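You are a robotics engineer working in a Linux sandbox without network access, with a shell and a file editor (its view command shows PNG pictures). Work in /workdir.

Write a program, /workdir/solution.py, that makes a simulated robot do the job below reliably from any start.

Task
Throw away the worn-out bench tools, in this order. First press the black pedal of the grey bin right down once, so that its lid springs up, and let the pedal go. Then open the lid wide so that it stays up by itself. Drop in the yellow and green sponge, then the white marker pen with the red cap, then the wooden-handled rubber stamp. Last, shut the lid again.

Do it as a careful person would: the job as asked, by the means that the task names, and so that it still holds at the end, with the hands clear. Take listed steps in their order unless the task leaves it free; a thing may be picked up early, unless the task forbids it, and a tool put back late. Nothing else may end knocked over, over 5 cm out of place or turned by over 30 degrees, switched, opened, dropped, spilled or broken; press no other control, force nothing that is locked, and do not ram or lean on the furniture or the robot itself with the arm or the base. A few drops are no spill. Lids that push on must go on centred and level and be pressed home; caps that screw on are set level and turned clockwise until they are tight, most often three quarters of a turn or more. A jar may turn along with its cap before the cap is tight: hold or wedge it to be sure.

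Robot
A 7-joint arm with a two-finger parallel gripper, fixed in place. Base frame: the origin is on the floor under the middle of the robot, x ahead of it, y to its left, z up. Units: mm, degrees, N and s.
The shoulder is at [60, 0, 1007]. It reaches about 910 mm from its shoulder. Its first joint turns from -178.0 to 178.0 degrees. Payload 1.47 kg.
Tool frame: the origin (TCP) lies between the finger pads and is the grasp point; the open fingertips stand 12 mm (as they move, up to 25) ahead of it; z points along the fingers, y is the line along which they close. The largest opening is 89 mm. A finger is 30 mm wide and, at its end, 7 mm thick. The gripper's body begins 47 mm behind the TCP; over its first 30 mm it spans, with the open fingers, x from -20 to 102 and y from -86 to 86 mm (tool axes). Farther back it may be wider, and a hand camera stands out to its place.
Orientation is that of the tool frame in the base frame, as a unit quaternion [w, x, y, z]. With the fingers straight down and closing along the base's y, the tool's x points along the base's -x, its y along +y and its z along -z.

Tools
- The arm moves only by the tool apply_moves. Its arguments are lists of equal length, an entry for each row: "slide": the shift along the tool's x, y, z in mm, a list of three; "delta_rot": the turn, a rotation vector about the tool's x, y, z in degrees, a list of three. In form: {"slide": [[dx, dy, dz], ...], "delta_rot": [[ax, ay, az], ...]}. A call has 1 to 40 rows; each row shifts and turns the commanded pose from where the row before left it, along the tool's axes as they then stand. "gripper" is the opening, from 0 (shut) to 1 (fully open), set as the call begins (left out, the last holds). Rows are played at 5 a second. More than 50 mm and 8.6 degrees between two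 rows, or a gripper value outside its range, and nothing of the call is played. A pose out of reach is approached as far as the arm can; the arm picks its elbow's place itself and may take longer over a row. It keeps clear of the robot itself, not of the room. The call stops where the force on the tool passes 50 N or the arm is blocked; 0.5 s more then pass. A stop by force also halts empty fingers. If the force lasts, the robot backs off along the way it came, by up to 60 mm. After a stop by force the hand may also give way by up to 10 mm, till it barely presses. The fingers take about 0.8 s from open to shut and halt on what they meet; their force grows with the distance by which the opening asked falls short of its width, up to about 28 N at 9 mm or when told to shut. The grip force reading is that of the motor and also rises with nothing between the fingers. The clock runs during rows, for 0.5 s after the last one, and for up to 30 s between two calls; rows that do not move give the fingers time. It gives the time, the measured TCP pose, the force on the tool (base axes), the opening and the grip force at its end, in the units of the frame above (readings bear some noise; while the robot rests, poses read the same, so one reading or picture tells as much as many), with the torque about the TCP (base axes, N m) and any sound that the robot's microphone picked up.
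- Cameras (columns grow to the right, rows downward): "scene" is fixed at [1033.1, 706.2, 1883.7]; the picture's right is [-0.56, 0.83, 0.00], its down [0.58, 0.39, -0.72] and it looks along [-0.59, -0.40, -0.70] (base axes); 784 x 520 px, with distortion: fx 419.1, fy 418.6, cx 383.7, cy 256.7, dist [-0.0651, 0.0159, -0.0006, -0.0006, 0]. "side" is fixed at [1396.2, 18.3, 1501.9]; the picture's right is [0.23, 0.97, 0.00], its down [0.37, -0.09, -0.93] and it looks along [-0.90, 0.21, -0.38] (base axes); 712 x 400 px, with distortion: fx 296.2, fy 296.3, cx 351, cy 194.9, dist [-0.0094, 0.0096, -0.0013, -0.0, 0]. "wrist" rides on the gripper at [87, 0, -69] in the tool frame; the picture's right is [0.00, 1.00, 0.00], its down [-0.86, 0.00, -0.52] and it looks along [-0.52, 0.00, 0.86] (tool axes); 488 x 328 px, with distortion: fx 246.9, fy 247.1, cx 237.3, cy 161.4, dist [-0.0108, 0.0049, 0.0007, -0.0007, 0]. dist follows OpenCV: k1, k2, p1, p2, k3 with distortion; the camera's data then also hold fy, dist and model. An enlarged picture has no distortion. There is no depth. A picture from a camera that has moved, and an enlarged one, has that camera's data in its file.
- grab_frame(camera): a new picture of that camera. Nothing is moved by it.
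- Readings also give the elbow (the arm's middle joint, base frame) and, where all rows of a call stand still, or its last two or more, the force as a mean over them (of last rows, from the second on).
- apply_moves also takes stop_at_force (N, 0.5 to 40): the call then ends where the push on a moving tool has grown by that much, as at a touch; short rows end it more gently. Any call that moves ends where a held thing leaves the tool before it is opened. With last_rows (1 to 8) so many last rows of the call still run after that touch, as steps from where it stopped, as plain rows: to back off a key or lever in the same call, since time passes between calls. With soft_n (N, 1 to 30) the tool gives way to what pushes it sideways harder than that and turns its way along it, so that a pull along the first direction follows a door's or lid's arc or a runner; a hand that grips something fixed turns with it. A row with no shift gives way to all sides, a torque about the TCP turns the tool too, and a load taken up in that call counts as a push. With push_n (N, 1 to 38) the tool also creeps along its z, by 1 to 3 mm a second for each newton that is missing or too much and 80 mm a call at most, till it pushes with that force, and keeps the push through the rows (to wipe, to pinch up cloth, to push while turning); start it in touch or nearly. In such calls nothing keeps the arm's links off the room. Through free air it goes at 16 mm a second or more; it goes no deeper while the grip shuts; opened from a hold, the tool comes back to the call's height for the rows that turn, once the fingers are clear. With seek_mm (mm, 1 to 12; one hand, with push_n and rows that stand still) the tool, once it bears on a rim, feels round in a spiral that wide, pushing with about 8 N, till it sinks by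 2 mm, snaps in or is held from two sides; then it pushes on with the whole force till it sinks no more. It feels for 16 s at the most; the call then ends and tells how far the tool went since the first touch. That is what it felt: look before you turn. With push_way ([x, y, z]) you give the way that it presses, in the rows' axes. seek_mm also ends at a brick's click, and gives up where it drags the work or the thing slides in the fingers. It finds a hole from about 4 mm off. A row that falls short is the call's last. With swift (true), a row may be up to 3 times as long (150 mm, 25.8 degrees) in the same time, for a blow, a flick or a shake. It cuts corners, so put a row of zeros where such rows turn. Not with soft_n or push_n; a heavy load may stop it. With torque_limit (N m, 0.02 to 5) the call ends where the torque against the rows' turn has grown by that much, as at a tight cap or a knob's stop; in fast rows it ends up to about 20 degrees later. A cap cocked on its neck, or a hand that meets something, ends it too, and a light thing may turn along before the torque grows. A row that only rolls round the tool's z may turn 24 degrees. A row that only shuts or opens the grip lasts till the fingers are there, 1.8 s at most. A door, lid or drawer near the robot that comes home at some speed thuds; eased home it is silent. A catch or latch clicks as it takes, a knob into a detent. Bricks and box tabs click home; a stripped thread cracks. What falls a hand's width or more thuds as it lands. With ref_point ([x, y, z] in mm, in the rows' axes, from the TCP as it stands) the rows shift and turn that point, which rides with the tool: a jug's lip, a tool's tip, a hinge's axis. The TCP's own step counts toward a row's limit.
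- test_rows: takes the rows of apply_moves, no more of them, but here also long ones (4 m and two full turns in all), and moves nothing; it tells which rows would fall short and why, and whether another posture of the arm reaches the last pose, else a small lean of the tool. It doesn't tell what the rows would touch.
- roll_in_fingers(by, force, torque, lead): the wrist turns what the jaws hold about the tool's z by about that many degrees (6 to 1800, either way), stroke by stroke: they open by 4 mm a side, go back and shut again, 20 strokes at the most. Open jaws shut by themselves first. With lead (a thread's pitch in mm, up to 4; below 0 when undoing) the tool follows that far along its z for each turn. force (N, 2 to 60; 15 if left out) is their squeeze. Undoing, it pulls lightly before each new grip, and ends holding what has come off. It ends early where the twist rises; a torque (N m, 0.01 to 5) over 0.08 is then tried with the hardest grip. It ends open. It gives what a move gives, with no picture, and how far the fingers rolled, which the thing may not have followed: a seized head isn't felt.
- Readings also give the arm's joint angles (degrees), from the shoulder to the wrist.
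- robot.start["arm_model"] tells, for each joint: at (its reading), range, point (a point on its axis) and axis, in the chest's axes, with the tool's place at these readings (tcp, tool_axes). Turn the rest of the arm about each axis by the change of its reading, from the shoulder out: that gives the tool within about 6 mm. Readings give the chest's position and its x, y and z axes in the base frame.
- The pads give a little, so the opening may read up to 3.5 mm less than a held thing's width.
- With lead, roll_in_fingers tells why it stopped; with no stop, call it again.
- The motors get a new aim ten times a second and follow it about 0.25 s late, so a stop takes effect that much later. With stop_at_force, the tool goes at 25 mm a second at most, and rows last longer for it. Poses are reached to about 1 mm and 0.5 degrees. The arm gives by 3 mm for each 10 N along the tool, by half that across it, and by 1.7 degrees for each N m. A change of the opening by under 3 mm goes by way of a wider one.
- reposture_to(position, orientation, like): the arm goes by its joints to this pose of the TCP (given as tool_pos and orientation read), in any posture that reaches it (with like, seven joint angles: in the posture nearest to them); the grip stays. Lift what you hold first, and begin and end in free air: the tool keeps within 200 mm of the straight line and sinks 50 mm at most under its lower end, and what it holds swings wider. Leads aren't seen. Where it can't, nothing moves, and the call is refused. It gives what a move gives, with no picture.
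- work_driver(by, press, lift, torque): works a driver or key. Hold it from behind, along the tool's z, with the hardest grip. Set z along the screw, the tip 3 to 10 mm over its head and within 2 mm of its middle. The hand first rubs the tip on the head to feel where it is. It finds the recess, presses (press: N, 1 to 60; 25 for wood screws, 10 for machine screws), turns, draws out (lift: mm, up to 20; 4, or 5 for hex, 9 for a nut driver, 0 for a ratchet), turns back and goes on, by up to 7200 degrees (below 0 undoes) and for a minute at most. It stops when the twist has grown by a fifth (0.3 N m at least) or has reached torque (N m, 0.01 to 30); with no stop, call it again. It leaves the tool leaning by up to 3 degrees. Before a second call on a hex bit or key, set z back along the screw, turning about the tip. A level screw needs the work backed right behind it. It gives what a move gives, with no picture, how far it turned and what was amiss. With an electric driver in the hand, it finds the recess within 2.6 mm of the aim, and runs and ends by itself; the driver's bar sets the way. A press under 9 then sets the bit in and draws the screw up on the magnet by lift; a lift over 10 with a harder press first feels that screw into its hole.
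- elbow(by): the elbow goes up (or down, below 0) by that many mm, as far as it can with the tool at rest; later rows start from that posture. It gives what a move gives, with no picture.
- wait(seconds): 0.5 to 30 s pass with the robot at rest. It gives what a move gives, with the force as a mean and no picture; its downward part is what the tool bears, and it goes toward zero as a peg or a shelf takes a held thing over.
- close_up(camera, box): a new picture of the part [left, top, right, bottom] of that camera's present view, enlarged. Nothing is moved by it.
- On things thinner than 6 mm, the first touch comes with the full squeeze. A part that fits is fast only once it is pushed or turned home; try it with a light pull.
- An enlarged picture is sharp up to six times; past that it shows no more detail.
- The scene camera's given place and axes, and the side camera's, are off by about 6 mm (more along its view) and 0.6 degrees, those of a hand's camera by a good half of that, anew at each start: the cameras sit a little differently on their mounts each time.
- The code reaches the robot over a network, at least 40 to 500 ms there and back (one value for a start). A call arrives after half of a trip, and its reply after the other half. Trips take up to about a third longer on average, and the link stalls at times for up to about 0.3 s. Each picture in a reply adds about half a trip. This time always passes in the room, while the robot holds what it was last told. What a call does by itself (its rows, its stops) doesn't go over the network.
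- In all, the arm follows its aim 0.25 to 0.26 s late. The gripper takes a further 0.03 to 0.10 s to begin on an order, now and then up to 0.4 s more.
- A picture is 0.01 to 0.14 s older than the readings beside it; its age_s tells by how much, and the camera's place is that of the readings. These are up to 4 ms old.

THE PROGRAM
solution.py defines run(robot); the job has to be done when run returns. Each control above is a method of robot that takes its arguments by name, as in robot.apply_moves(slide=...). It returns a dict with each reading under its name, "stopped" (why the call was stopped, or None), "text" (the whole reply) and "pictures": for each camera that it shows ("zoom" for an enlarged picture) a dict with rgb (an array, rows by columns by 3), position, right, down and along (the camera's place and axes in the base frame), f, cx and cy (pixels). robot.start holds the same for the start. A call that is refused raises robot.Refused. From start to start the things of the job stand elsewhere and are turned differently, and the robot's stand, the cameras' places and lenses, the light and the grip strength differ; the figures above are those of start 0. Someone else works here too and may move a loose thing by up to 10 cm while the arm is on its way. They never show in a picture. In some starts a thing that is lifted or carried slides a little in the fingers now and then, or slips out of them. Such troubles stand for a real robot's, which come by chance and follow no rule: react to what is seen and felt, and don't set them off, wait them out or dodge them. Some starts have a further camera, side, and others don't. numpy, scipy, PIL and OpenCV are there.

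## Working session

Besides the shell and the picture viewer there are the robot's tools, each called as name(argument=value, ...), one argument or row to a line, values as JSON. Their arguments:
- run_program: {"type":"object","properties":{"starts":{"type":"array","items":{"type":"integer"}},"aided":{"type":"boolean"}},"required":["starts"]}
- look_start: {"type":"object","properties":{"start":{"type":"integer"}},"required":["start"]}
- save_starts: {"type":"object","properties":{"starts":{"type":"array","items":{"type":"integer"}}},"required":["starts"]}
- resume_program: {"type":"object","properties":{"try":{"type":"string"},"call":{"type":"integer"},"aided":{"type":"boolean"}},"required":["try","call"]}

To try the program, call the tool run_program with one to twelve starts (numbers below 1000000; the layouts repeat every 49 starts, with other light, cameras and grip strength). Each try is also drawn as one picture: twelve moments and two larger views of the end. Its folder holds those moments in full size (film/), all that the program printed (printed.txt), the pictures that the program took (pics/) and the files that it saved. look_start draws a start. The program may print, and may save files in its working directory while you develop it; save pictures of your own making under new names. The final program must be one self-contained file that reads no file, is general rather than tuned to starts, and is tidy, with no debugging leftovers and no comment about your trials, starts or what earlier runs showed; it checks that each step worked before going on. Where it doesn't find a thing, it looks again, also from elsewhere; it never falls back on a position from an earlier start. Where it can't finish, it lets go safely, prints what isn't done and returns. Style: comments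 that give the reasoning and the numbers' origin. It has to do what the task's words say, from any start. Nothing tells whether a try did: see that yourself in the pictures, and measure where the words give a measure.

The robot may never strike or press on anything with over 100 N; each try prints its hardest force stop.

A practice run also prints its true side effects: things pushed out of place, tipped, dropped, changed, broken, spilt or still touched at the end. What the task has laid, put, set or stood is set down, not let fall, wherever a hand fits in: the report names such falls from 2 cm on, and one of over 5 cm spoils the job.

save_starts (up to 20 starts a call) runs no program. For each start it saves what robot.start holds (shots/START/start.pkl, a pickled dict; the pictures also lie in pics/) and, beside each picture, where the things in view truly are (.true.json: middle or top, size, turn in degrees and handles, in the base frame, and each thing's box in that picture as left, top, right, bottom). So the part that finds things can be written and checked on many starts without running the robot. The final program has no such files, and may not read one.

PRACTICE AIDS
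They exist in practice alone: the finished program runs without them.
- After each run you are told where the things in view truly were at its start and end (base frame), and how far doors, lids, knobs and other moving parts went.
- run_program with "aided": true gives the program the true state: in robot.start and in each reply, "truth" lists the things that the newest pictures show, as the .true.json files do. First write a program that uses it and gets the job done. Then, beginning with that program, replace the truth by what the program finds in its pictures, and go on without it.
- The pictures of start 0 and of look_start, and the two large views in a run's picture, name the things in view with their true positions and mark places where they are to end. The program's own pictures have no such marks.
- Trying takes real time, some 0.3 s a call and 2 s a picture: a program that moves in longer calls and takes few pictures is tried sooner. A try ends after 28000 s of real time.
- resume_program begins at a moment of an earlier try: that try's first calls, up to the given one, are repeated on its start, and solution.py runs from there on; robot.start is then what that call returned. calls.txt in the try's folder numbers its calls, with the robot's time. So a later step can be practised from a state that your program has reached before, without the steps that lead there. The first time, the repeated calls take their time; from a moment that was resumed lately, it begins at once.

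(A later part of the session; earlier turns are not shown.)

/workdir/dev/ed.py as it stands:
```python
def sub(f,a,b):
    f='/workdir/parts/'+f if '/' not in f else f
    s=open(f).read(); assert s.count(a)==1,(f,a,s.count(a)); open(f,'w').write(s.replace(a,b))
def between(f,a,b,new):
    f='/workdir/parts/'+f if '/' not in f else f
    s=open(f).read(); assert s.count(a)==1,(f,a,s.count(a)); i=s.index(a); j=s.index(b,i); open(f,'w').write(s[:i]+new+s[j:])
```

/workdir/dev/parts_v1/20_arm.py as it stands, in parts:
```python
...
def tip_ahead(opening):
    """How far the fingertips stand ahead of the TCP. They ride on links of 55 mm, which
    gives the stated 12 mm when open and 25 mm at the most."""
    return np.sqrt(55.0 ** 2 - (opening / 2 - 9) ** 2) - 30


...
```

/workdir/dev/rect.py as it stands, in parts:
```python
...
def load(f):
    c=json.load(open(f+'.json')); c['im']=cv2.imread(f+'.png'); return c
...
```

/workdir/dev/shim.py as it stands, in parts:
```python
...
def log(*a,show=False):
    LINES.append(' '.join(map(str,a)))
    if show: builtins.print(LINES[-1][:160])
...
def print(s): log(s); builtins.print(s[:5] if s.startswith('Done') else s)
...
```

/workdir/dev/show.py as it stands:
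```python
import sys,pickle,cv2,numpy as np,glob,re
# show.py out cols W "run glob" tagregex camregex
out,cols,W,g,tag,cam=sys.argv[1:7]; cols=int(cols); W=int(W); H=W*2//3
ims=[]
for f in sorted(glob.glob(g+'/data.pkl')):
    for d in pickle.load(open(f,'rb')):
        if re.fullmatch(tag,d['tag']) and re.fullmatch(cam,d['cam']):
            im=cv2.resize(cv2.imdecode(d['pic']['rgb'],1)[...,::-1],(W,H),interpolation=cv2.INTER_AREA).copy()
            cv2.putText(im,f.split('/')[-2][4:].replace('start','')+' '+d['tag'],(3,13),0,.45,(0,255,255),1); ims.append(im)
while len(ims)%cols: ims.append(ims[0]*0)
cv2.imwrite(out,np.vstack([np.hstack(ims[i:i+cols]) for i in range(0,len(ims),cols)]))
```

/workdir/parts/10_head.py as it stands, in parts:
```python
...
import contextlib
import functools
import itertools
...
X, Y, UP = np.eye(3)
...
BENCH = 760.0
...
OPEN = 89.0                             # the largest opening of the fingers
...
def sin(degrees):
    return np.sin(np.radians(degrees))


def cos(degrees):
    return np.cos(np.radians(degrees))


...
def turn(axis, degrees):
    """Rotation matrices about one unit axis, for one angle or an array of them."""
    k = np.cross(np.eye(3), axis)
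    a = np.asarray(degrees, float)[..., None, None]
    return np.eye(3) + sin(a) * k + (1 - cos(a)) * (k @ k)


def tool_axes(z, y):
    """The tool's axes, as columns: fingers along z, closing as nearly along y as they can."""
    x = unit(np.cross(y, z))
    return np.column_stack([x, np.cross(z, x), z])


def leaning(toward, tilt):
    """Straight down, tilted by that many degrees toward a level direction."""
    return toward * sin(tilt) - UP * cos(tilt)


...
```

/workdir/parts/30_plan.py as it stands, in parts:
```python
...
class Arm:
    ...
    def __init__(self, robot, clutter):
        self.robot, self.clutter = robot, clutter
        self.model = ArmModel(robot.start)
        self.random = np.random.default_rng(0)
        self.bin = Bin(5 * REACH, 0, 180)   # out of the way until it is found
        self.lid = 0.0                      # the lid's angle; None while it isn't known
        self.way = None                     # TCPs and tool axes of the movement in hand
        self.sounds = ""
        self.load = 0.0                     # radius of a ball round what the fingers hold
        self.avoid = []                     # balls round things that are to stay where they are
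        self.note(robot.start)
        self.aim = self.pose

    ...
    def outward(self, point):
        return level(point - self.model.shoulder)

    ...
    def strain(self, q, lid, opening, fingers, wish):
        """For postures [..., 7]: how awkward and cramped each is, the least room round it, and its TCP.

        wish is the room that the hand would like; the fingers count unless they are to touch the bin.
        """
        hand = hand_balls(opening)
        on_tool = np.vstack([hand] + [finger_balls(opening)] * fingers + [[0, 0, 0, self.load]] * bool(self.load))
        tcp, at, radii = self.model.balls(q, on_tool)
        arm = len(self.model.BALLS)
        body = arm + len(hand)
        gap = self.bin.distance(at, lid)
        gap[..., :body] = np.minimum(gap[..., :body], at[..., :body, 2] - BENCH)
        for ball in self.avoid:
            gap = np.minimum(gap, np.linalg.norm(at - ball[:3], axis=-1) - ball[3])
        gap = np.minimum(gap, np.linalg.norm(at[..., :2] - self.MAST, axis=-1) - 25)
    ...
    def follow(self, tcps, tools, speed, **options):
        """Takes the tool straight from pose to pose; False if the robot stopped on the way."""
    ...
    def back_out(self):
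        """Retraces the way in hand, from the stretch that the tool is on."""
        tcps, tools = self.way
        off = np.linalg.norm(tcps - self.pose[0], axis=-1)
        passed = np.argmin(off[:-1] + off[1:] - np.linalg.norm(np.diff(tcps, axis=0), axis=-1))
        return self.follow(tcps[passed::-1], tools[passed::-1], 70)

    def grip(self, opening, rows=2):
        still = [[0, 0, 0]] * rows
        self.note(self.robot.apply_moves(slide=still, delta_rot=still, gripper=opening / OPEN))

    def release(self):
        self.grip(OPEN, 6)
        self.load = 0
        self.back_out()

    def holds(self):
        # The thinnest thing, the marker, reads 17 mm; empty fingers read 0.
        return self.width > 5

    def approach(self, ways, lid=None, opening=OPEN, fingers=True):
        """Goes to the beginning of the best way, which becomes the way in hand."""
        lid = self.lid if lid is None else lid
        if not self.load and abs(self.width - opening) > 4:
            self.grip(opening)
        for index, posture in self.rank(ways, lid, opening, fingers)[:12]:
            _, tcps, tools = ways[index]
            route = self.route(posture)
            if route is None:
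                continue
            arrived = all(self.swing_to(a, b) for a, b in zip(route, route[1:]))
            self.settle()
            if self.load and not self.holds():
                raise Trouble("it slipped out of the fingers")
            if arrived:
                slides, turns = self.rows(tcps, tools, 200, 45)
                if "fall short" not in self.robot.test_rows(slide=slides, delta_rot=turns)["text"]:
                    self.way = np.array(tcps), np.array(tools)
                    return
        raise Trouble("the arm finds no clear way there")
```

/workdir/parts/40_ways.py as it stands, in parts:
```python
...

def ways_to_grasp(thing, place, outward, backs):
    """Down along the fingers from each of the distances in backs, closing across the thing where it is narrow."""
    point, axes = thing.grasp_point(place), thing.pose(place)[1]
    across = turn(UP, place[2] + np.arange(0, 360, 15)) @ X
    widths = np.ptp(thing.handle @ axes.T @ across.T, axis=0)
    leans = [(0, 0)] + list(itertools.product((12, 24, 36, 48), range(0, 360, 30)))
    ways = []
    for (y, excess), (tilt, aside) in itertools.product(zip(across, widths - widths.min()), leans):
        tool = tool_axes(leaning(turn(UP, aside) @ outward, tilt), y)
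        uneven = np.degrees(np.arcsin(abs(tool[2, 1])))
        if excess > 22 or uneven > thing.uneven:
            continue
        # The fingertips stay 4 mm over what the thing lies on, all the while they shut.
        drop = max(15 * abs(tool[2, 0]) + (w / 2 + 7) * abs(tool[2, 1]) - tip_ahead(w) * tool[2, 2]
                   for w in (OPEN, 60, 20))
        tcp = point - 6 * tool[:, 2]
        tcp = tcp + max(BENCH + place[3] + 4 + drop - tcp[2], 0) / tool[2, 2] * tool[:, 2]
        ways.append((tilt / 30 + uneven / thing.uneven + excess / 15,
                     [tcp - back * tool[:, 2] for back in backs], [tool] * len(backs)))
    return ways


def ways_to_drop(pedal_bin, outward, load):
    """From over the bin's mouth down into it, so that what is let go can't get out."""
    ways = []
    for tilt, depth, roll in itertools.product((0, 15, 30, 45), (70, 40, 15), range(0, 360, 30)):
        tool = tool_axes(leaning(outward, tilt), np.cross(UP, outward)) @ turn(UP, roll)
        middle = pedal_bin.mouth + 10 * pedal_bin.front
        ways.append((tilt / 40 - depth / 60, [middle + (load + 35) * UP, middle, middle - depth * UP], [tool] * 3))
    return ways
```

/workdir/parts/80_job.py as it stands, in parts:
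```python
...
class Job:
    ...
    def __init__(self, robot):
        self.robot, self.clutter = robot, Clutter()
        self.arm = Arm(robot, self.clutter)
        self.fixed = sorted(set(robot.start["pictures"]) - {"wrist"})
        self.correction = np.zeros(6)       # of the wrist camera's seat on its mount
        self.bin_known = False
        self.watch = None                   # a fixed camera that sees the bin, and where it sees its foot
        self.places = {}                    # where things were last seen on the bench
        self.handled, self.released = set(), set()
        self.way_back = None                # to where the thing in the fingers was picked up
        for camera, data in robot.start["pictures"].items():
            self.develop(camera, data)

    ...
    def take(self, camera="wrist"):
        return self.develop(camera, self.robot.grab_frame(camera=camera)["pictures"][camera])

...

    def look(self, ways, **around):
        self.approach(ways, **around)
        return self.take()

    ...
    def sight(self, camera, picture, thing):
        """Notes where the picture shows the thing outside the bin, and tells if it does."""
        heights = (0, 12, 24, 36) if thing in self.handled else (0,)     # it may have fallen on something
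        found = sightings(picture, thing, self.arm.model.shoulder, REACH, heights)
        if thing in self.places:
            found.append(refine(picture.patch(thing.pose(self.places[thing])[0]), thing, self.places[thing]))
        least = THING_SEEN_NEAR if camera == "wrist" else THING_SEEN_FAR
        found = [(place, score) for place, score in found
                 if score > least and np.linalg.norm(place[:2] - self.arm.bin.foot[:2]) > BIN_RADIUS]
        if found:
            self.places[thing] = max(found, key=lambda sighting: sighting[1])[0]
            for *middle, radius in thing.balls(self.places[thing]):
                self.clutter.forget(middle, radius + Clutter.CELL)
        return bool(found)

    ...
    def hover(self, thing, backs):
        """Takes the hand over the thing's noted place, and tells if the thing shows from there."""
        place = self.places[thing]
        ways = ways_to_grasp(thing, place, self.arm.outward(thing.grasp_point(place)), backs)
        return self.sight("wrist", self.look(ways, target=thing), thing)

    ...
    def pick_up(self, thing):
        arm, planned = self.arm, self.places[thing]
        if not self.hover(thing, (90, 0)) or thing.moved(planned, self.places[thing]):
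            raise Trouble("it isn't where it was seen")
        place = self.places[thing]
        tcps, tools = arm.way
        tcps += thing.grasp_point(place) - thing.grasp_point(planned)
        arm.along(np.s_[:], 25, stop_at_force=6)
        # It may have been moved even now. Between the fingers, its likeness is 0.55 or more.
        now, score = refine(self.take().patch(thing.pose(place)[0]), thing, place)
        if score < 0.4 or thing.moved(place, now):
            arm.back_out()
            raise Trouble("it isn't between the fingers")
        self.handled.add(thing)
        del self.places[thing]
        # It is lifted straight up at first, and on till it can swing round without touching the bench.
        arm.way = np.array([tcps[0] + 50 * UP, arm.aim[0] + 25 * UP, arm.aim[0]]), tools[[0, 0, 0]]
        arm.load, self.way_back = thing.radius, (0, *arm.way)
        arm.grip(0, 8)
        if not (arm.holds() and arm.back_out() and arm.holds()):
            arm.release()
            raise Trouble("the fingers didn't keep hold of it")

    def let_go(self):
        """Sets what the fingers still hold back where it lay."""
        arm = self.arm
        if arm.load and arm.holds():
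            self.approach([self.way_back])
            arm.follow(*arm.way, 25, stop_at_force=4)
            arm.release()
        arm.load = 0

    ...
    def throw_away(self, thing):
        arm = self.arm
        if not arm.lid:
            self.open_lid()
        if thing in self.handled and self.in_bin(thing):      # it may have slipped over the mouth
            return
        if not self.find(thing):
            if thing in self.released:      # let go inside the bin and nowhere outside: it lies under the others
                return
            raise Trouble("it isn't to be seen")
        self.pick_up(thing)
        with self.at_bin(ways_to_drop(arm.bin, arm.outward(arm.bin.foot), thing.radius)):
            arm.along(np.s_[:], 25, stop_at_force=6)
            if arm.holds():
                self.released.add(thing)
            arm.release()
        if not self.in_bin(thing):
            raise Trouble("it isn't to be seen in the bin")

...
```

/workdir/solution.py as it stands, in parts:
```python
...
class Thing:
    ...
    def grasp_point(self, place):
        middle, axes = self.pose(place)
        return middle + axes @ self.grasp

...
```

run_program(
  starts=[1575,1625,1675,1725,1775,1825,1875,1925,1975,2025,2075,2125],
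)

```text
start 1575: the program ran to its end; ended at 298 s after 150 calls; force stops 0; side effects: none; picture: runs/013_start1575/film.png
truly, at the start (base frame, mm): pedal middle [430.0, 351.0, 799.0], turned to -0.0 degrees (shut 0.0, open 6.0); pedal bin lid middle [396.0, 496.0, 1123.0], turned to -0.0 degrees (shut 0.0, open 94.0); sponge middle [352.0, 29.0, 776.0]; marker pen middle [260.0, 250.0, 769.0], turned -90.0 degrees; rubber stamp middle [398.0, 238.0, 799.0], turned -72.0 degrees
truly, at the end (base frame, mm): pedal middle [430.0, 351.0, 799.0], turned to -0.0 degrees (shut 0.0, open 6.0); pedal bin lid middle [396.0, 496.0, 1123.0], turned to -0.0 degrees (shut 0.0, open 94.0); sponge middle [409.0, 578.0, 831.0]; marker pen middle [439.0, 489.0, 792.0], turned -89.0 degrees; rubber stamp middle [348.0, 533.0, 800.0], turned -116.0 degrees
truly, parts that move: pedal turns from 0 (shut) to 6 (open) degrees: -0 at the start, -0 to 6.5 on the way, -0 at the end; pedal bin lid turns from 0 (shut) to 94 (open) degrees: -0 at the start, -0 to 94 on the way, -0 at the end
Done:
t 297.1 refused 1 press:click

start 1625: the program ran to its end; ended at 281 s after 150 calls; force stops 0; side effects: none; picture: runs/013_start1625/film.png
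truly, at the start (base frame, mm): pedal middle [516.0, 122.0, 799.0], turned to -0.0 degrees (shut 0.0, open 6.0); pedal bin lid middle [559.0, 265.0, 1123.0], turned to -0.0 degrees (shut 0.0, open 94.0); sponge middle [484.0, -162.0, 776.0]; marker pen middle [360.0, 100.0, 769.0], turned -90.0 degrees; rubber stamp middle [686.0, -128.0, 799.0], turned 89.0 degrees
truly, at the end (base frame, mm): pedal middle [516.0, 122.0, 799.0], turned to -0.0 degrees (shut 0.0, open 6.0); pedal bin lid middle [559.0, 265.0, 1123.0], turned to -0.0 degrees (shut 0.0, open 94.0); sponge middle [591.0, 320.0, 817.0]; marker pen middle [572.0, 183.0, 792.0], turned -172.0 degrees; rubber stamp middle [515.0, 212.0, 800.0], turned 120.0 degrees
truly, parts that move: pedal turns from 0 (shut) to 6 (open) degrees: -0 at the start, -0 to 6.5 on the way, -0 at the end; pedal bin lid turns from 0 (shut) to 94 (open) degrees: -0 at the start, -0 to 94 on the way, -0 at the end
Done:
t 280.6 refused 0 press:click press:thud

start 1675: the program ran to its end; ended at 306 s after 157 calls; force stops 0; side effects: none; picture: runs/013_start1675/film.png
truly, at the start (base frame, mm): pedal middle [512.0, -192.0, 799.0], turned to -0.0 degrees (shut 0.0, open 6.0); pedal bin lid middle [610.0, -79.0, 1123.0], turned to -0.0 degrees (shut 0.0, open 94.0); sponge middle [364.0, -305.0, 776.0]; marker pen middle [255.0, -255.0, 769.0], turned -135.0 degrees; rubber stamp middle [347.0, -646.0, 799.0], turned -54.0 degrees
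truly, at the end (base frame, mm): pedal middle [513.0, -192.0, 799.0], turned to -0.0 degrees (shut 0.0, open 6.0); pedal bin lid middle [610.0, -79.0, 1123.0], turned to -0.0 degrees (shut 0.0, open 94.0); sponge middle [603.0, -91.0, 800.0]; marker pen middle [660.0, -50.0, 792.0], turned 150.0 degrees; rubber stamp middle [672.0, -129.0, 806.0], turned -116.0 degrees
truly, parts that move: pedal turns from 0 (shut) to 6 (open) degrees: -0 at the start, -0 to 6.5 on the way, -0 at the end; pedal bin lid turns from 0 (shut) to 94 (open) degrees: -0 at the start, -0 to 94 on the way, -0 at the end
TROUBLE pick_up_marker it isn't between the fingers
Done:
t 305.7 refused 0 press:click press:thud

start 1725: the program ran to its end; ended at 269 s after 149 calls; force stops 0; side effects: none; picture: runs/013_start1725/film.png
truly, at the start (base frame, mm): pedal middle [538.0, 387.0, 799.0], turned to -0.0 degrees (shut 0.0, open 6.0); pedal bin lid middle [409.0, 460.0, 1123.0], turned to -0.0 degrees (shut 0.0, open 94.0); sponge middle [361.0, 193.0, 776.0]; marker pen middle [260.0, 150.0, 769.0], turned -90.0 degrees; rubber stamp middle [542.0, 174.0, 799.0], turned -65.0 degrees
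truly, at the end (base frame, mm): pedal middle [538.0, 387.0, 799.0], turned to -0.0 degrees (shut 0.0, open 6.0); pedal bin lid middle [409.0, 461.0, 1123.0], turned to -0.0 degrees (shut 0.0, open 94.0); sponge middle [431.0, 473.0, 800.0]; marker pen middle [475.0, 413.0, 792.0], turned 56.0 degrees; rubber stamp middle [360.0, 415.0, 800.0], turned 16.0 degrees
truly, parts that move: pedal turns from 0 (shut) to 6 (open) degrees: -0 at the start, -0 to 6.5 on the way, -0 at the end; pedal bin lid turns from 0 (shut) to 94 (open) degrees: -0 at the start, -0 to 94 on the way, -0 at the end
Done:
t 268.5 refused 0 press:click press:thud

start 1775: the program ran to its end; ended at 323 s after 161 calls; force stops 0; side effects: none; picture: runs/013_start1775/film.png
truly, at the start (base frame, mm): pedal middle [528.0, -140.0, 799.0], turned to -0.0 degrees (shut 0.0, open 6.0); pedal bin lid middle [641.0, -42.0, 1123.0], turned to -0.0 degrees (shut 0.0, open 94.0); sponge middle [371.0, -288.0, 776.0]; marker pen middle [255.0, -184.0, 769.0], turned -135.0 degrees; rubber stamp middle [407.0, -497.0, 799.0], turned 141.0 degrees
truly, at the end (base frame, mm): pedal middle [528.0, -140.0, 799.0], turned to -0.0 degrees (shut 0.0, open 6.0); pedal bin lid middle [641.0, -42.0, 1123.0], turned to -0.0 degrees (shut 0.0, open 94.0); sponge middle [626.0, -38.0, 800.0]; marker pen middle [684.0, -62.0, 792.0], turned -133.0 degrees; rubber stamp middle [636.0, -49.0, 855.0], turned 121.0 degrees
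truly, parts that move: pedal turns from 0 (shut) to 6 (open) degrees: -0 at the start, -0 to 6.5 on the way, -0 at the end; pedal bin lid turns from 0 (shut) to 94 (open) degrees: -0 at the start, -0 to 94 on the way, -0 at the end
TROUBLE pick_up_marker it isn't between the fingers
Done:
t 322.5 refused 0 press:click shut_:thud

start 1825: the program ran to its end; ended at 269 s after 145 calls; force stops 0; side effects: none; picture: runs/013_start1825/film.png
truly, at the start (base frame, mm): pedal middle [236.0, 682.0, 799.0], turned to -0.0 degrees (shut 0.0, open 6.0); pedal bin lid middle [88.0, 661.0, 1123.0], turned to -0.0 degrees (shut 0.0, open 94.0); sponge middle [380.0, 269.0, 776.0]; marker pen middle [219.0, 361.0, 769.0], turned -45.0 degrees; rubber stamp middle [583.0, 502.0, 799.0], turned 77.0 degrees
truly, at the end (base frame, mm): pedal middle [236.0, 682.0, 799.0], turned to -0.0 degrees (shut 0.0, open 6.0); pedal bin lid middle [88.0, 661.0, 1123.0], turned to -0.0 degrees (shut 0.0, open 94.0); rubber stamp middle [45.0, 735.0, 809.0], turned -101.0 degrees
truly, parts that move: pedal turns from 0 (shut) to 6 (open) degrees: -0 at the start, -0 to 6.5 on the way, -0 at the end; pedal bin lid turns from 0 (shut) to 94 (open) degrees: -0 at the start, -0 to 94 on the way, -0 at the end
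Done:
t 267.9 refused 0 press:click press:thud

start 1875: the program ran to its end; ended at 304 s after 180 calls; force stops 0; side effects: none; picture: runs/013_start1875/film.png
truly, at the start (base frame, mm): pedal middle [795.0, 15.0, 799.0], turned to -0.0 degrees (shut 0.0, open 6.0); pedal bin lid middle [720.0, 143.0, 1123.0], turned to -0.0 degrees (shut 0.0, open 94.0); sponge middle [269.0, -173.0, 776.0]; marker pen middle [361.0, -78.0, 769.0], turned -135.0 degrees; rubber stamp middle [471.0, -253.0, 799.0], turned 35.0 degrees
truly, at the end (base frame, mm): pedal middle [795.0, 15.0, 799.0], turned to -0.0 degrees (shut 0.0, open 6.0); pedal bin lid middle [720.0, 143.0, 1123.0], turned to -0.0 degrees (shut 0.0, open 94.0); sponge middle [754.0, 138.0, 800.0]; marker pen middle [682.0, 118.0, 793.0], turned 125.0 degrees; rubber stamp middle [812.0, 138.0, 823.0], turned -90.0 degrees
truly, parts that move: pedal turns from 0 (shut) to 6 (open) degrees: -0 at the start, -0 to 6.5 on the way, -0 at the end; pedal bin lid turns from 0 (shut) to 94 (open) degrees: -0 at the start, -0 to 94 on the way, -0 at the end
STOP throw_away_rubber 211.4 the held thing left the tool; the commanded pose is now the measured o
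TROUBLE throw_away_rubber it slipped out of the fingers
Done:
t 304.3 refused 0 press:click press:thud

start 1925: the program ran to its end; ended at 291 s after 152 calls; force stops 0; side effects: none; picture: runs/013_start1925/film.png
truly, at the start (base frame, mm): pedal middle [288.0, 549.0, 799.0], turned to -0.0 degrees (shut 0.0, open 6.0); pedal bin lid middle [141.0, 575.0, 1123.0], turned to -0.0 degrees (shut 0.0, open 94.0); sponge middle [336.0, 428.0, 776.0]; marker pen middle [219.0, 290.0, 769.0], turned -45.0 degrees; rubber stamp middle [397.0, 268.0, 799.0], turned -105.0 degrees
truly, at the end (base frame, mm): pedal middle [288.0, 549.0, 799.0], turned to -0.0 degrees (shut 0.0, open 6.0); pedal bin lid middle [141.0, 575.0, 1123.0], turned to -0.0 degrees (shut 0.0, open 94.0); sponge middle [151.0, 591.0, 800.0]; marker pen middle [168.0, 641.0, 793.0], turned -42.0 degrees; rubber stamp middle [74.0, 532.0, 806.0], turned 38.0 degrees
truly, parts that move: pedal turns from 0 (shut) to 6 (open) degrees: -0 at the start, -0 to 6.5 on the way, -0 at the end; pedal bin lid turns from 0 (shut) to 94 (open) degrees: -0 at the start, -0 to 94 on the way, -0 at the end
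Done:
t 290.8 refused 0 press:click press:thud

start 1975: the program ran to its end; ended at 278 s after 147 calls; force stops 0; side effects: none; picture: runs/013_start1975/film.png
truly, at the start (base frame, mm): pedal middle [450.0, 414.0, 799.0], turned to -0.0 degrees (shut 0.0, open 6.0); pedal bin lid middle [382.0, 546.0, 1123.0], turned to -0.0 degrees (shut 0.0, open 94.0); sponge middle [739.0, 161.0, 776.0]; marker pen middle [502.0, 219.0, 769.0], turned -45.0 degrees; rubber stamp middle [555.0, 319.0, 799.0], turned -50.0 degrees
truly, at the end (base frame, mm): pedal middle [450.0, 414.0, 799.0], turned to -0.0 degrees (shut 0.0, open 6.0); pedal bin lid middle [382.0, 546.0, 1123.0], turned to -0.0 degrees (shut 0.0, open 94.0); sponge middle [312.0, 575.0, 819.0]; marker pen middle [413.0, 583.0, 793.0], turned 59.0 degrees; rubber stamp middle [357.0, 475.0, 800.0], turned -22.0 degrees
truly, parts that move: pedal turns from 0 (shut) to 6 (open) degrees: -0 at the start, -0 to 6.5 on the way, -0 at the end; pedal bin lid turns from 0 (shut) to 94 (open) degrees: -0 at the start, -0 to 94 on the way, -0 at the end
Done:
t 277.4 refused 1 press:click press:thud

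start 2025: the program ran to its end; ended at 293 s after 151 calls; force stops 0; side effects: none; picture: runs/013_start2025/film.png
truly, at the start (base frame, mm): pedal middle [433.0, 59.0, 799.0], turned to -0.0 degrees (shut 0.0, open 6.0); pedal bin lid middle [566.0, -8.0, 1123.0], turned to -0.0 degrees (shut 0.0, open 94.0); sponge middle [227.0, -373.0, 776.0]; marker pen middle [290.0, -219.0, 769.0], turned -135.0 degrees; rubber stamp middle [570.0, -334.0, 799.0], turned 99.0 degrees; pedal bin middle [567.0, -8.0, 932.0], turned -117.0 degrees
truly, at the end (base frame, mm): pedal middle [433.0, 59.0, 799.0], turned to -0.0 degrees (shut 0.0, open 6.0); pedal bin lid middle [566.0, -8.0, 1123.0], turned to -0.0 degrees (shut 0.0, open 94.0); sponge middle [569.0, -5.0, 800.0]; marker pen middle [576.0, 15.0, 825.0], turned -92.0 degrees; rubber stamp middle [497.0, -16.0, 833.0], turned -174.0 degrees
truly, parts that move: pedal turns from 0 (shut) to 6 (open) degrees: -0 at the start, -0 to 6.5 on the way, -0 at the end; pedal bin lid turns from 0 (shut) to 94 (open) degrees: -0 at the start, -0 to 94 on the way, -0 at the end
Done:
t 291.9 refused 0 press:click press:thud

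start 2075: the program ran to its end; ended at 265 s after 148 calls; force stops 0; side effects: none; picture: runs/013_start2075/film.png
truly, at the start (base frame, mm): pedal middle [325.0, 326.0, 799.0], turned to -0.0 degrees (shut 0.0, open 6.0); pedal bin lid middle [471.0, 355.0, 1123.0], turned to -0.0 degrees (shut 0.0, open 94.0); sponge middle [452.0, 116.0, 776.0]; marker pen middle [310.0, 100.0, 769.0], turned -90.0 degrees; rubber stamp middle [486.0, -51.0, 799.0], turned -154.0 degrees
truly, at the end (base frame, mm): pedal middle [325.0, 326.0, 799.0], turned to -0.0 degrees (shut 0.0, open 6.0); pedal bin lid middle [471.0, 355.0, 1123.0], turned to -0.0 degrees (shut 0.0, open 94.0); sponge middle [467.0, 354.0, 800.0]; marker pen middle [520.0, 292.0, 793.0], turned 33.0 degrees; rubber stamp middle [447.0, 356.0, 855.0], turned 0.0 degrees
truly, parts that move: pedal turns from 0 (shut) to 6 (open) degrees: -0 at the start, -0 to 6.5 on the way, -0 at the end; pedal bin lid turns from 0 (shut) to 94 (open) degrees: -0 at the start, -0 to 94 on the way, -0 at the end
Done:
t 265.0 refused 0 press:click press:thud

start 2125: the program ran to its end; ended at 270 s after 152 calls; force stops 0; side effects: none; picture: runs/013_start2125/film.png
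truly, at the start (base frame, mm): pedal middle [502.0, 495.0, 799.0], turned to -0.0 degrees (shut 0.0, open 6.0); pedal bin lid middle [366.0, 555.0, 1123.0], turned to -0.0 degrees (shut 0.0, open 94.0); sponge middle [410.0, 218.0, 776.0]; marker pen middle [260.0, 250.0, 769.0], turned -90.0 degrees; rubber stamp middle [619.0, 38.0, 799.0], turned 16.0 degrees
truly, at the end (base frame, mm): pedal middle [502.0, 495.0, 799.0], turned to -0.0 degrees (shut 0.0, open 6.0); pedal bin lid middle [366.0, 555.0, 1123.0], turned to -0.0 degrees (shut 0.0, open 94.0); sponge middle [381.0, 549.0, 800.0]; marker pen middle [339.0, 631.0, 793.0], turned -154.0 degrees; rubber stamp middle [424.0, 503.0, 839.0], turned 69.0 degrees
truly, parts that move: pedal turns from 0 (shut) to 6 (open) degrees: -0 at the start, -0 to 6.5 on the way, -0 at the end; pedal bin lid turns from 0 (shut) to 94 (open) degrees: -0 at the start, -0 to 94 on the way, -0 at the end
Done:
t 269.9 refused 0 press:click press:thud
```

```bash
cd /workdir && for n in 012_start1010 012_start1425 013_start1675 013_start1775; do echo == $n; sed -n '/> find_marker/,/< throw_away_marker/p' runs/$n/log.txt | grep -E "REFINE|SIGHT|TROUBLE" | cut -c1-75; done; echo; grep -B7 -A12 TROUBLE runs/012_start1325/log.txt | cut -c1-150 | grep -v -E "^[<>] find_bin"; grep -A22 TROUBLE runs/013_start1875/log.txt | grep -E "SIGHT|REFINE|PIC"|cut -c1-140; python dev/show.py dev/m.png 3 400 "runs/01[23]_start1[38]25" "in_bin.*" "wrist"
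```

```text
== 012_start1010
  SIGHT marker 0.1s [262.8 247.9 270.    0.    0. ] 0.85
  REFINE marker [262.4 248.  270.    0.    0. ] 0.86
  SIGHT marker 0.2s [262.  248.3 270.    0.    0. ] 0.85
  REFINE marker [261.8 248.  270.    0.    0. ] 0.86
  REFINE marker [243. 268. 253.   0.   0.] 0.16
TROUBLE pick_up_marker it isn't between the fingers
  SIGHT marker 0.0s
  REFINE marker [238.6 259.8 254.    0.    0. ] 0.15
  SIGHT marker 0.1s [225.9 185.9 263.    0.    0. ] 0.81
  SIGHT marker 0.2s [224.1 170.4 264.    0.    0. ] 0.85
  REFINE marker [223.4 169.6 264.    0.    0. ] 0.86
  SIGHT marker 0.6s [224.2 170.2 264.    0.    0. ] 0.85 [227.8 212.9  84. 
  REFINE marker [224.  170.3 264.    0.    0. ] 0.82
  REFINE marker [224.2 171.4 264.    0.    0. ] 0.79
== 012_start1425
  SIGHT marker 0.3s [362.   48.4 269.    0.    0. ] 0.85 [362.9  90.5  89. 
  REFINE marker [362.   48.7 269.    0.    0. ] 0.85
  SIGHT marker 0.3s [362.7  48.7 270.    0.    0. ] 0.85 [363.   90.5  90. 
  REFINE marker [362.6  48.4 270.    0.    0. ] 0.84
  REFINE marker [362.7  48.1 270.    0.    0. ] 0.84
TROUBLE pick_up_marker the fingers didn't keep hold of it
  SIGHT marker 0.4s [381.7  40.4 266.    0.    0. ] 0.84
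  SIGHT marker 1.4s [366.   49.1 267.    0.    0. ] 0.84 [369.   91.3  86. 
  REFINE marker [366.1  49.2 266.    0.    0. ] 0.85
  SIGHT marker 0.6s [366.7  49.  267.    0.    0. ] 0.84
  REFINE marker [366.7  49.2 267.    0.    0. ] 0.84
  REFINE marker [379.2  59.2 262.    0.    0. ] 0.23
TROUBLE pick_up_marker it isn't between the fingers
  SIGHT marker 1.9s [419.2  68.3 306.    0.    0. ] 0.84 [395.4 103.  125. 
  REFINE marker [380.5  60.4 263.    0.    0. ] 0.19
  SIGHT marker 0.4s [419.   68.4 306.    0.    0. ] 0.84
  REFINE marker [419.2  68.9 306.    0.    0. ] 0.85
  REFINE marker [419.8  68.3 306.    0.    0. ] 0.84
== 013_start1675
  SIGHT marker 0.5s [ 255.3 -257.2  225.     0.     0. ] 0.83 [ 268.9 -243.
  REFINE marker [ 255.4 -256.6  225.     0.     0. ] 0.82
  SIGHT marker 0.3s [ 255.  -257.4  225.     0.     0. ] 0.83 [ 261.1 -252.
  REFINE marker [ 255.3 -256.5  225.     0.     0. ] 0.81
  REFINE marker [ 248.1 -231.8  288.     0.     0. ] 0.23
TROUBLE pick_up_marker it isn't between the fingers
  SIGHT marker 0.2s [ 249.6 -189.6  219.     0.     0. ] 0.87
  REFINE marker [ 255.  -257.4  225.     0.     0. ] 0.00
  SIGHT marker 0.5s [ 249.6 -189.1  220.     0.     0. ] 0.71 [ 282.5 -161.
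  REFINE marker [ 249. -189.  219.    0.    0.] 0.68
  REFINE marker [ 249.6 -189.1  220.     0.     0. ] 0.66
== 013_start1775
  SIGHT marker 0.4s [ 256.6 -185.5  225.     0.     0. ] 0.86 [ 286.2 -157.
  REFINE marker [ 256.5 -186.1  225.     0.     0. ] 0.86
  SIGHT marker 0.2s [ 257.3 -185.1  224.     0.     0. ] 0.84
  REFINE marker [ 257.1 -185.5  225.     0.     0. ] 0.85
  REFINE marker [ 260.9 -188.   227.     0.     0. ] 0.09
TROUBLE pick_up_marker it isn't between the fingers
  SIGHT marker 0.1s [ 321.2 -125.3  223.     0.     0. ] 0.84
  REFINE marker [ 257.1 -191.7  227.     0.     0. ] 0.08
  SIGHT marker 0.3s [ 320.1 -125.2  225.     0.     0. ] 0.85 [350.8 -95.3 
  REFINE marker [ 320.  -125.3  224.     0.     0. ] 0.83
  REFINE marker [ 320.1 -125.2  225.     0.     0. ] 0.81

   pick_up_sponge apply 112.5 [ 822.  -206.4  804.9] F [-3.4, 1.0, 7.9] w 12.6 [-19  65   2  49  15  45 -67]  
   pick_up_sponge apply 116.1 [ 784.6 -217.4  926.4] F [1.0, 0.1, -0.4] w 6.6 [-21  47   2  60  15  52 -67]  
< pick_up_sponge None
   throw_away_sponge repos 118.2 [ 770.4 -100.5 1093.1] F [0.5, -0.2, -0.7] w 6.0 [  7  34 -21  59   1  64 -45] dq 1 
   throw_away_sponge repos 119.4 [ 675.6   76.6 1242.9] F [0.3, -0.1, -0.3] w 6.0 [ 17  18 -14  55   5  81 -35] dq 3 
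   throw_away_sponge repos 120.5 [ 630.1  180.8 1199. ] F [-0.2, 0.1, -0.1] w 6.0 [ 17  17   0  60   0  86 -30] dq 2 
   throw_away_sponge wait 121.6 [ 629.7  180.3 1199.2] F [1.2, 0.0, 0.2] w 4.5 [ 17  18   0  59   0  87 -30]  
TROUBLE throw_away_sponge it slipped out of the fingers
> throw_away_sponge
> in_bin_sponge
   in_bin_sponge apply 123.4 [ 628.9  180.8 1198.1] F [-0.1, -0.1, 0.2] w 88.5 [ 17  17   0  60   0  86 -30]  
   in_bin_sponge repos 125.7 [ 618.3  130.6 1140.1] F [-0.1, 0.6, -0.8] w 88.7 [   0   22    2   62   23   96 -103] dq 3 thud
   in_bin_sponge wait 126.8 [ 618.4  130.6 1140.2] F [-0.3, 0.6, 0.7] w 88.7 [   0   22    2   62   23   96 -103]  
  PIC 14 wrist
< in_bin_sponge True
< throw_away_sponge None
  PIC 24 wrist
  PIC 25 scene
  SIGHT rubber 2.7s [ 463.1 -113.4  274.     0.     1. ] 0.63 [ 351.8 -607.    41.     0.     0. ] 0.57 [ 285. -510.  150.   36.    2.] 0.38
  PIC 26 wrist
  SIGHT rubber 1.1s [ 481.  -104.4  276.     0.     1. ] 0.85
  REFINE rubber [ 481.2 -104.   277.     0.     1. ] 0.85
```

View /workdir/dev/m.png

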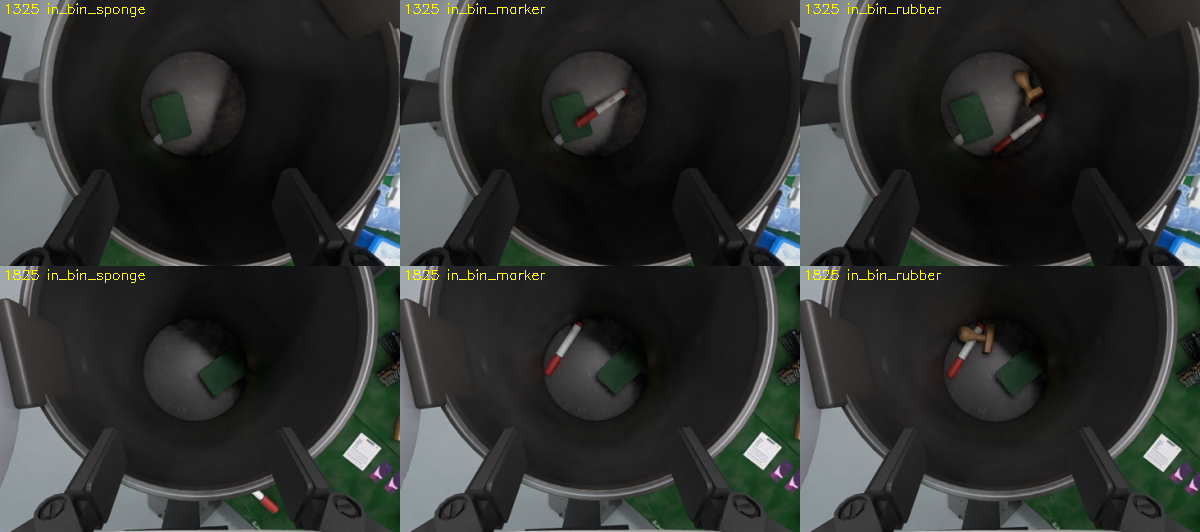

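```bash
cd /workdir && cat > dev/widths.py <<'E'
import glob,re,sys
for t in ('sponge','marker','rubber'):
    out=[]
    for f in sorted(glob.glob(f'runs/{sys.argv[1]}/log.txt')):
        w=[(float(m[2]),float(m[1])) for m in re.finditer(rf'(?:pick_up|throw_away)_{t} .* ([-\d.]+)\] w ([-\d.]+)',open(f).read()) if float(m[2])<80]
        if w: out.append(f'{w[0][0]:.0f}>{w[1][0]:.0f}>{w[-1][0]:.0f}/{w[0][1]:.0f}N')
    print(t,' '.join(out))
E
python dev/widths.py "01[123]*"; python dev/show.py dev/m1.png 1 784 "runs/012_start1325" "pick_up_sponge" "wrist"; ls runs/012_start1325/film; python - <<'E'
import cv2,glob,numpy as np,pickle
D=pickle.load(open('/workdir/runs/013_start1675/data.pkl','rb'))
ims=[cv2.resize(cv2.imdecode(d['pic']['rgb'],1)[...,::-1],(420,280)) for d in D if d['tag']=='pick_up_marker'][-2:]
D=pickle.load(open('/workdir/runs/012_start1325/data.pkl','rb'))
ims+=[cv2.resize(cv2.imdecode(d['pic']['rgb'],1)[...,::-1],(420,280)) for d in D if d['tag']=='pick_up_sponge'][-1:]
cv2.imwrite('/workdir/dev/m.png',np.hstack(ims))
E
```

```text
sponge 29>24>24/8N 23>22>22/7N 28>24>24/8N 24>23>23/8N 27>24>24/11N 23>7>6/13N 22>6>6/11N 22>7>6/9N 24>21>21/10N 23>22>22/9N 12>9>9/10N 13>7>4/8N 20>8>8/15N 23>22>22/9N 25>21>21/12N 23>7>6/12N 25>7>6/12N 22>8>7/10N 24>23>22/10N 25>22>22/10N 24>22>22/9N 24>21>7/10N 22>7>7/10N 27>24>24/7N 23>23>23/7N 25>22>21/8N 24>24>24/8N 24>22>20/11N
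marker 17>17>17/0N 17>17>17/-1N 17>17>17/1N 17>17>17/0N 17>17>17/0N 17>17>17/1N 17>17>17/-1N 17>17>17/0N 17>17>17/-0N 17>17>17/-0N 17>17>17/1N 17>17>17/-0N 17>17>17/-0N 17>0>16/-1N 17>16>16/-0N 17>17>17/-1N 17>17>17/1N 17>17>16/-1N 17>17>17/0N 17>17>17/0N 17>17>17/0N 16>16>16/1N 17>17>17/-1N 17>17>17/-1N 16>16>16/0N 17>17>16/-0N 17>17>17/-0N 17>17>17/1N
rubber 31>31>31/0N 31>31>31/0N 31>31>31/-0N 31>31>31/1N 31>31>31/-1N 31>31>31/-0N 31>31>31/0N 31>31>31/0N 31>31>31/2N 30>30>30/1N 31>31>31/-1N 31>31>31/-0N 31>31>31/-0N 31>31>31/-0N 31>31>31/-0N 31>31>31/0N 31>31>31/0N 31>31>31/-0N 31>31>31/0N 31>31>31/-1N 31>31>30/0N 31>31>30/1N 31>31>31/-0N 31>31>30/-0N 31>31>31/-0N 31>31>30/0N 31>31>31/0N 31>31>31/0N
00_0s.png
01_14s.png
02_32s.png
03_55s.png
04_72s.png
05_97s.png
06_116s.png
07_141s.png
08_162s.png
09_193s.png
10_224s.png
11_254s.png
```

View /workdir/dev/m.png

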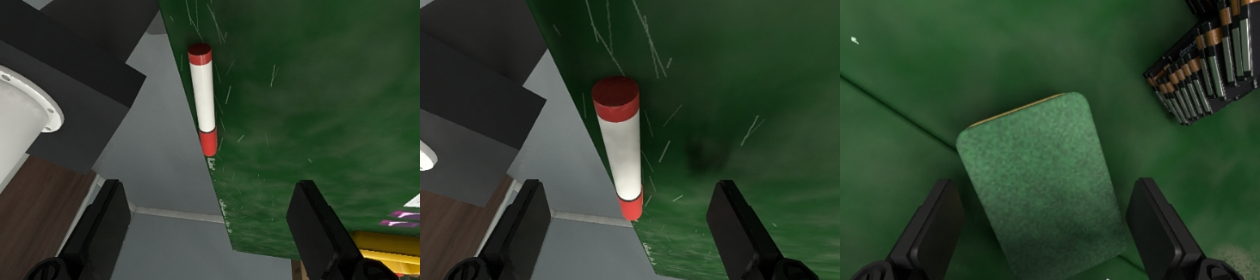

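```bash
cd /workdir/dev && rm -rf parts_v2 && cp -r ../parts parts_v2 && cat > ../parts/50_things.py <<'E'
# ---------------------------------------------------------------- the things' shapes

def block(x, y, low, high, corner):
    """The corners of a block, 2x by 2y, whose upright edges are rounded."""
    return np.array([(sx * (x - corner + corner * cos(a)), sy * (y - corner + corner * sin(a)), z)
                     for sx in (1, -1) for sy in (1, -1) for a in (0, 45, 90) for z in (low, high)])


def lathe(*profile):
    """Points on a body turned about z, from pairs of height and radius."""
    return np.array([(r * cos(a), r * sin(a), z) for z, r in profile for a in range(0, 360, 30)])


@dataclasses.dataclass(eq=False)
class Thing:
    """A thing to throw away. Its place is (x, y, yaw, height over the bench, side it rests on)."""

    name: str
    parts: list             # convex, as (colour, points)
    rests: list             # its turn for each side that it can rest on
    cues: tuple             # the colours that give it away
    cue_middle: np.ndarray  # the middle and the size of their main blot
    cue_area: float
    handle: slice           # the parts that go between the fingers
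    grasps: list            # points to take it by, the best first
    uneven: float           # how far from level the fingers may close on it
    opening: float          # of the fingers as they come down: 15 mm to spare on each side
    squeeze: float = 0.0    # the opening asked for to hold it

    def __post_init__(self):
        self.points = np.vstack([points for _, points in self.parts])
        self.radius = np.linalg.norm(self.points, axis=1).max() + 5

    def pose(self, place):
        """Its middle and its axes."""
        axes = turn(UP, place[2]) @ self.rests[int(place[4])]
        return np.array([place[0], place[1], BENCH + place[3] - (self.points @ axes[2]).min()]), axes

    def middle(self, place):
        return self.pose(place)[0]

    def balls(self, place):
        """Three balls along its longest side that hold it."""
        middle, axes = self.pose(place)
        size = np.ptp(self.points, axis=0)
        longest = size * (size == size.max())
        radius = np.linalg.norm(size - longest) / 2 + 5
        return [(*(middle + share * axes @ longest), radius) for share in (-0.3, 0, 0.3)]


def moved(before, after):
    """Whether two places differ by twice as much as two sightings of one place do."""
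    shift, twist = np.linalg.norm((after - before)[:2]), abs(sin(after[2] - before[2]))
    return shift > 12 or twist > sin(15) or after[4] != before[4]


# Sizes as measured in rectified pictures. A thing that has slipped may rest on any of its sides.
# The full grip would squash the sponge till the fingers read as empty, so it is held at half its width.
FLAT = np.eye(3)
SPONGE = Thing("sponge",
               parts=[("yellow", block(45, 30, -16, 8, 7)), ("scourer", block(45, 30, 8, 16, 7))],
               rests=[FLAT, turn(X, 180), turn(X, 90), turn(Y, 90)],
               cues=("yellow", "scourer"), cue_middle=4 * UP, cue_area=5400,
               handle=np.s_[:], grasps=[0 * X, 25 * X, -25 * X], uneven=14, opening=OPEN, squeeze=25)
MARKER = Thing("marker pen",
               parts=[("red", lathe((-67.5, 8), (-61, 8))), ("white", lathe((-61, 8.5), (18, 8.5))),
                      ("red", lathe((19, 9.3), (67.5, 8.7)))],
               rests=[turn(Y, 90)],
               cues=("red",), cue_middle=43 * UP, cue_area=850,
               handle=np.s_[:], grasps=[0 * UP, 40 * UP, -40 * UP], uneven=12, opening=48)
STAMP = Thing("rubber stamp",
              parts=[("wood", block(31, 16, -35, -17, 2)), ("wood", lathe((-17, 7.5), (10, 8.5))),
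                     ("wood", lathe((5, 8), (14, 14), (23, 16), (31, 14), (37, 8), (39, 0)))],
              rests=[FLAT, turn(X, 90), turn(Y, 110)],
              cues=("wood",), cue_middle=-8 * UP, cue_area=2400,
              handle=np.s_[1:], grasps=[22 * UP], uneven=25, opening=62)
THINGS = (SPONGE, MARKER, STAMP)


E
python - <<'E'
from ed import *
sub('10_head.py','import functools','import dataclasses\nimport functools')
W='40_ways.py'
s=open('../parts/'+W).read(); i=s.index('def ways_to_grasp')
open('../parts/'+W,'w').write(s[:i]+'''def ways_to_grasp(thing, place, outward, backs):
    """Down along the fingers from each of the distances in backs, closing across the thing where it is narrow."""
    middle, axes = thing.pose(place)
    handle = np.vstack([points for _, points in thing.parts[thing.handle]]) @ axes.T
    across = turn(UP, place[2] + np.arange(0, 360, 15)) @ X
    widths = np.ptp(handle @ across.T, axis=0)
    leans = [(0, 0)] + list(itertools.product((12, 24, 36, 48), range(0, 360, 30)))
    ways = []
    for (y, excess), (tilt, aside) in itertools.product(zip(across, widths - widths.min()), leans):
        tool = tool_axes(leaning(turn(UP, aside) @ outward, tilt), y)
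        uneven = np.degrees(np.arcsin(abs(tool[2, 1])))
        if excess > 22 or uneven > thing.uneven:
            continue
        # The fingertips stay 4 mm over what the thing lies on, all the while they shut.
        drop = max(15 * abs(tool[2, 0]) + (w / 2 + 7) * abs(tool[2, 1]) - tip_ahead(w) * tool[2, 2]
                   for w in np.linspace(thing.opening, 20, 3))
        for grasp in thing.grasps:
            tcp = middle + axes @ grasp - 6 * tool[:, 2]
            tcp = tcp + max(BENCH + place[3] + 4 + drop - tcp[2], 0) / tool[2, 2] * tool[:, 2]
            ways.append((tilt / 30 + uneven / thing.uneven + excess / 15 + np.linalg.norm(grasp - thing.grasps[0]) / 15,
                         [tcp - back * tool[:, 2] for back in backs], [tool] * len(backs)))
    return ways


def ways_to_drop(pedal_bin, outward, load):
    """The ball round the load goes from over the bin's mouth down into it, so that it can't get out."""
    ways = []
    for tilt, depth, roll in itertools.product((0, 15, 30, 45), (70, 40, 15), range(0, 360, 30)):
        tool = tool_axes(leaning(outward, tilt), np.cross(UP, outward)) @ turn(UP, roll)
        tcp = pedal_bin.mouth + 10 * pedal_bin.front - tool @ load[:3]
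        ways.append((tilt / 40 - depth / 60, [tcp + (load[3] + 35) * UP, tcp, tcp - depth * UP], [tool] * 3))
    return ways


''')
P='30_plan.py'
sub(P,"self.load = 0.0                     # radius of a ball round what the fingers hold","self.asked = OPEN                   # the opening last asked for\n        self.load = None                    # a ball round what the fingers hold, in tool axes")
sub(P,"[[0, 0, 0, self.load]] * bool(self.load)","[self.load] * bool(self.load)")
sub(P,"        still = [[0, 0, 0]] * rows\n","        self.asked, still = opening, [[0, 0, 0]] * rows\n")
between(P,"    def release(self):","    def approach",'''    def holds(self):
        # Empty fingers get within 0.5 mm of the opening asked for.
        return self.width > self.asked + 2

    def release(self, opening):
        self.grip(opening, 6)
        self.load = None
        self.back_out()

''')
J='80_job.py'
s=open('../parts/'+J).read()
s=s.replace('thing.grasp_point(','thing.middle(').replace('thing.moved(','moved(').replace('thing.pose(self.places[thing])[0]','thing.middle(self.places[thing])').replace('thing.pose(place)[0]','thing.middle(place)')
open('../parts/'+J,'w').write(s)
sub(J,'''        return self.sight("wrist", self.look(ways, target=thing), thing)''','''        self.approach(ways, None, thing.opening, target=thing)
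        return self.sight("wrist", self.take(), thing)''')
sub(J,'''    def look(self, ways, **around):
        self.approach(ways, **around)''','''    def look(self, ways, avoid=()):
        self.approach(ways, avoid=avoid)''')
sub(J,'''        arm.load, self.way_back = thing.radius, (0, *arm.way)
        arm.grip(0, 8)''','''        arm.load = (*((thing.middle(place) - arm.aim[0]) @ tools[0]), thing.radius)
        self.way_back = (0, *arm.way), thing.opening
        arm.grip(thing.squeeze, 8)''')
sub(J,'''            arm.release()
            raise''','''            arm.release(thing.opening)
            raise''')
sub(J,'''            self.approach([self.way_back])
            arm.follow(*arm.way, 25, stop_at_force=4)
            arm.release()
        arm.load = 0''','''            way, opening = self.way_back
            self.approach([way])
            arm.follow(*arm.way, 25, stop_at_force=4)
            arm.release(opening)
        arm.load = None''')
sub(J,'arm.outward(arm.bin.foot), thing.radius)','arm.outward(arm.bin.foot), arm.load)')
sub(J,'''            arm.release()
        if not''','''            arm.release(OPEN)
        if not''')
sub(J,'# to where the thing in the fingers was picked up','# to where the load was picked up, and the opening that fits there')
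E
cat t4.py
```

```text
from data import *
CORR=pickle.load(open('dev/corr.pkl','rb')); S={}; ims=[]; t0=time.time()
for n,D in runs():
    for d in D:
        if re.search('far|near|_at',d['tag']):
            t=[t for t in THINGS if t.name[:6]==d['tag'][:6]][0]; p=mkpic(d,CORR[n]*(d['cam']=='wrist')); pl=true_place(d['truth'][t.name]); t0=time.time()
            if '_at' in d['tag']: F=[max((refine(p.patch(t.pose(q)[0]),t,q) for q in(pl,pl+[0,0,180,0,0])),key=lambda f:f[1])]
            else: F=sightings(p,t,np.array([60,0,0.]),950)
            tol=55 if d['cam']!='wrist' else 15
            good=[f for f in F if np.linalg.norm((f[0]-pl)[:2])<tol]; bad=[f[1] for f in F if np.linalg.norm((f[0]-pl)[:2])>=tol]+[0]
            g=good[0] if good else (pl,0)
            if g[1]<=max(bad)+.05 or g[1]<.5 or (t is not STAMP and abs(wrap(g[0][2]-pl[2],180))>8):
                ims.append(overlay(d,p,t,F)); cv2.putText(ims[-1],f"{n} {d['tag']}",(3,20),0,.7,(255,255,0),2)
            S.setdefault((d['tag'],d['cam']),[]).append((n,g[1],max(bad),np.linalg.norm((g[0]-pl)[:2]),abs(wrap(g[0][2]-pl[2],180)),g[0][4],time.time()-t0))
for k,v in sorted(S.items()):
    v=np.array(v); print(k,'true',np.percentile(v[:,1],[0,10,50]).round(2).tolist(),'false',np.percentile(v[:,2],[50,90,100]).round(2).tolist(),'err',np.percentile(v[:,3],[50,100]),'yaw',np.percentile(v[:,4],[50,100]),'rest',int((v[:,5]>0).sum()),f't {v[:,6].max():.1f}','miss',[int(r[0]) for r in v if r[1]<=r[2]])

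if ims: montage(ims[:20],5,size=(390,262))
```

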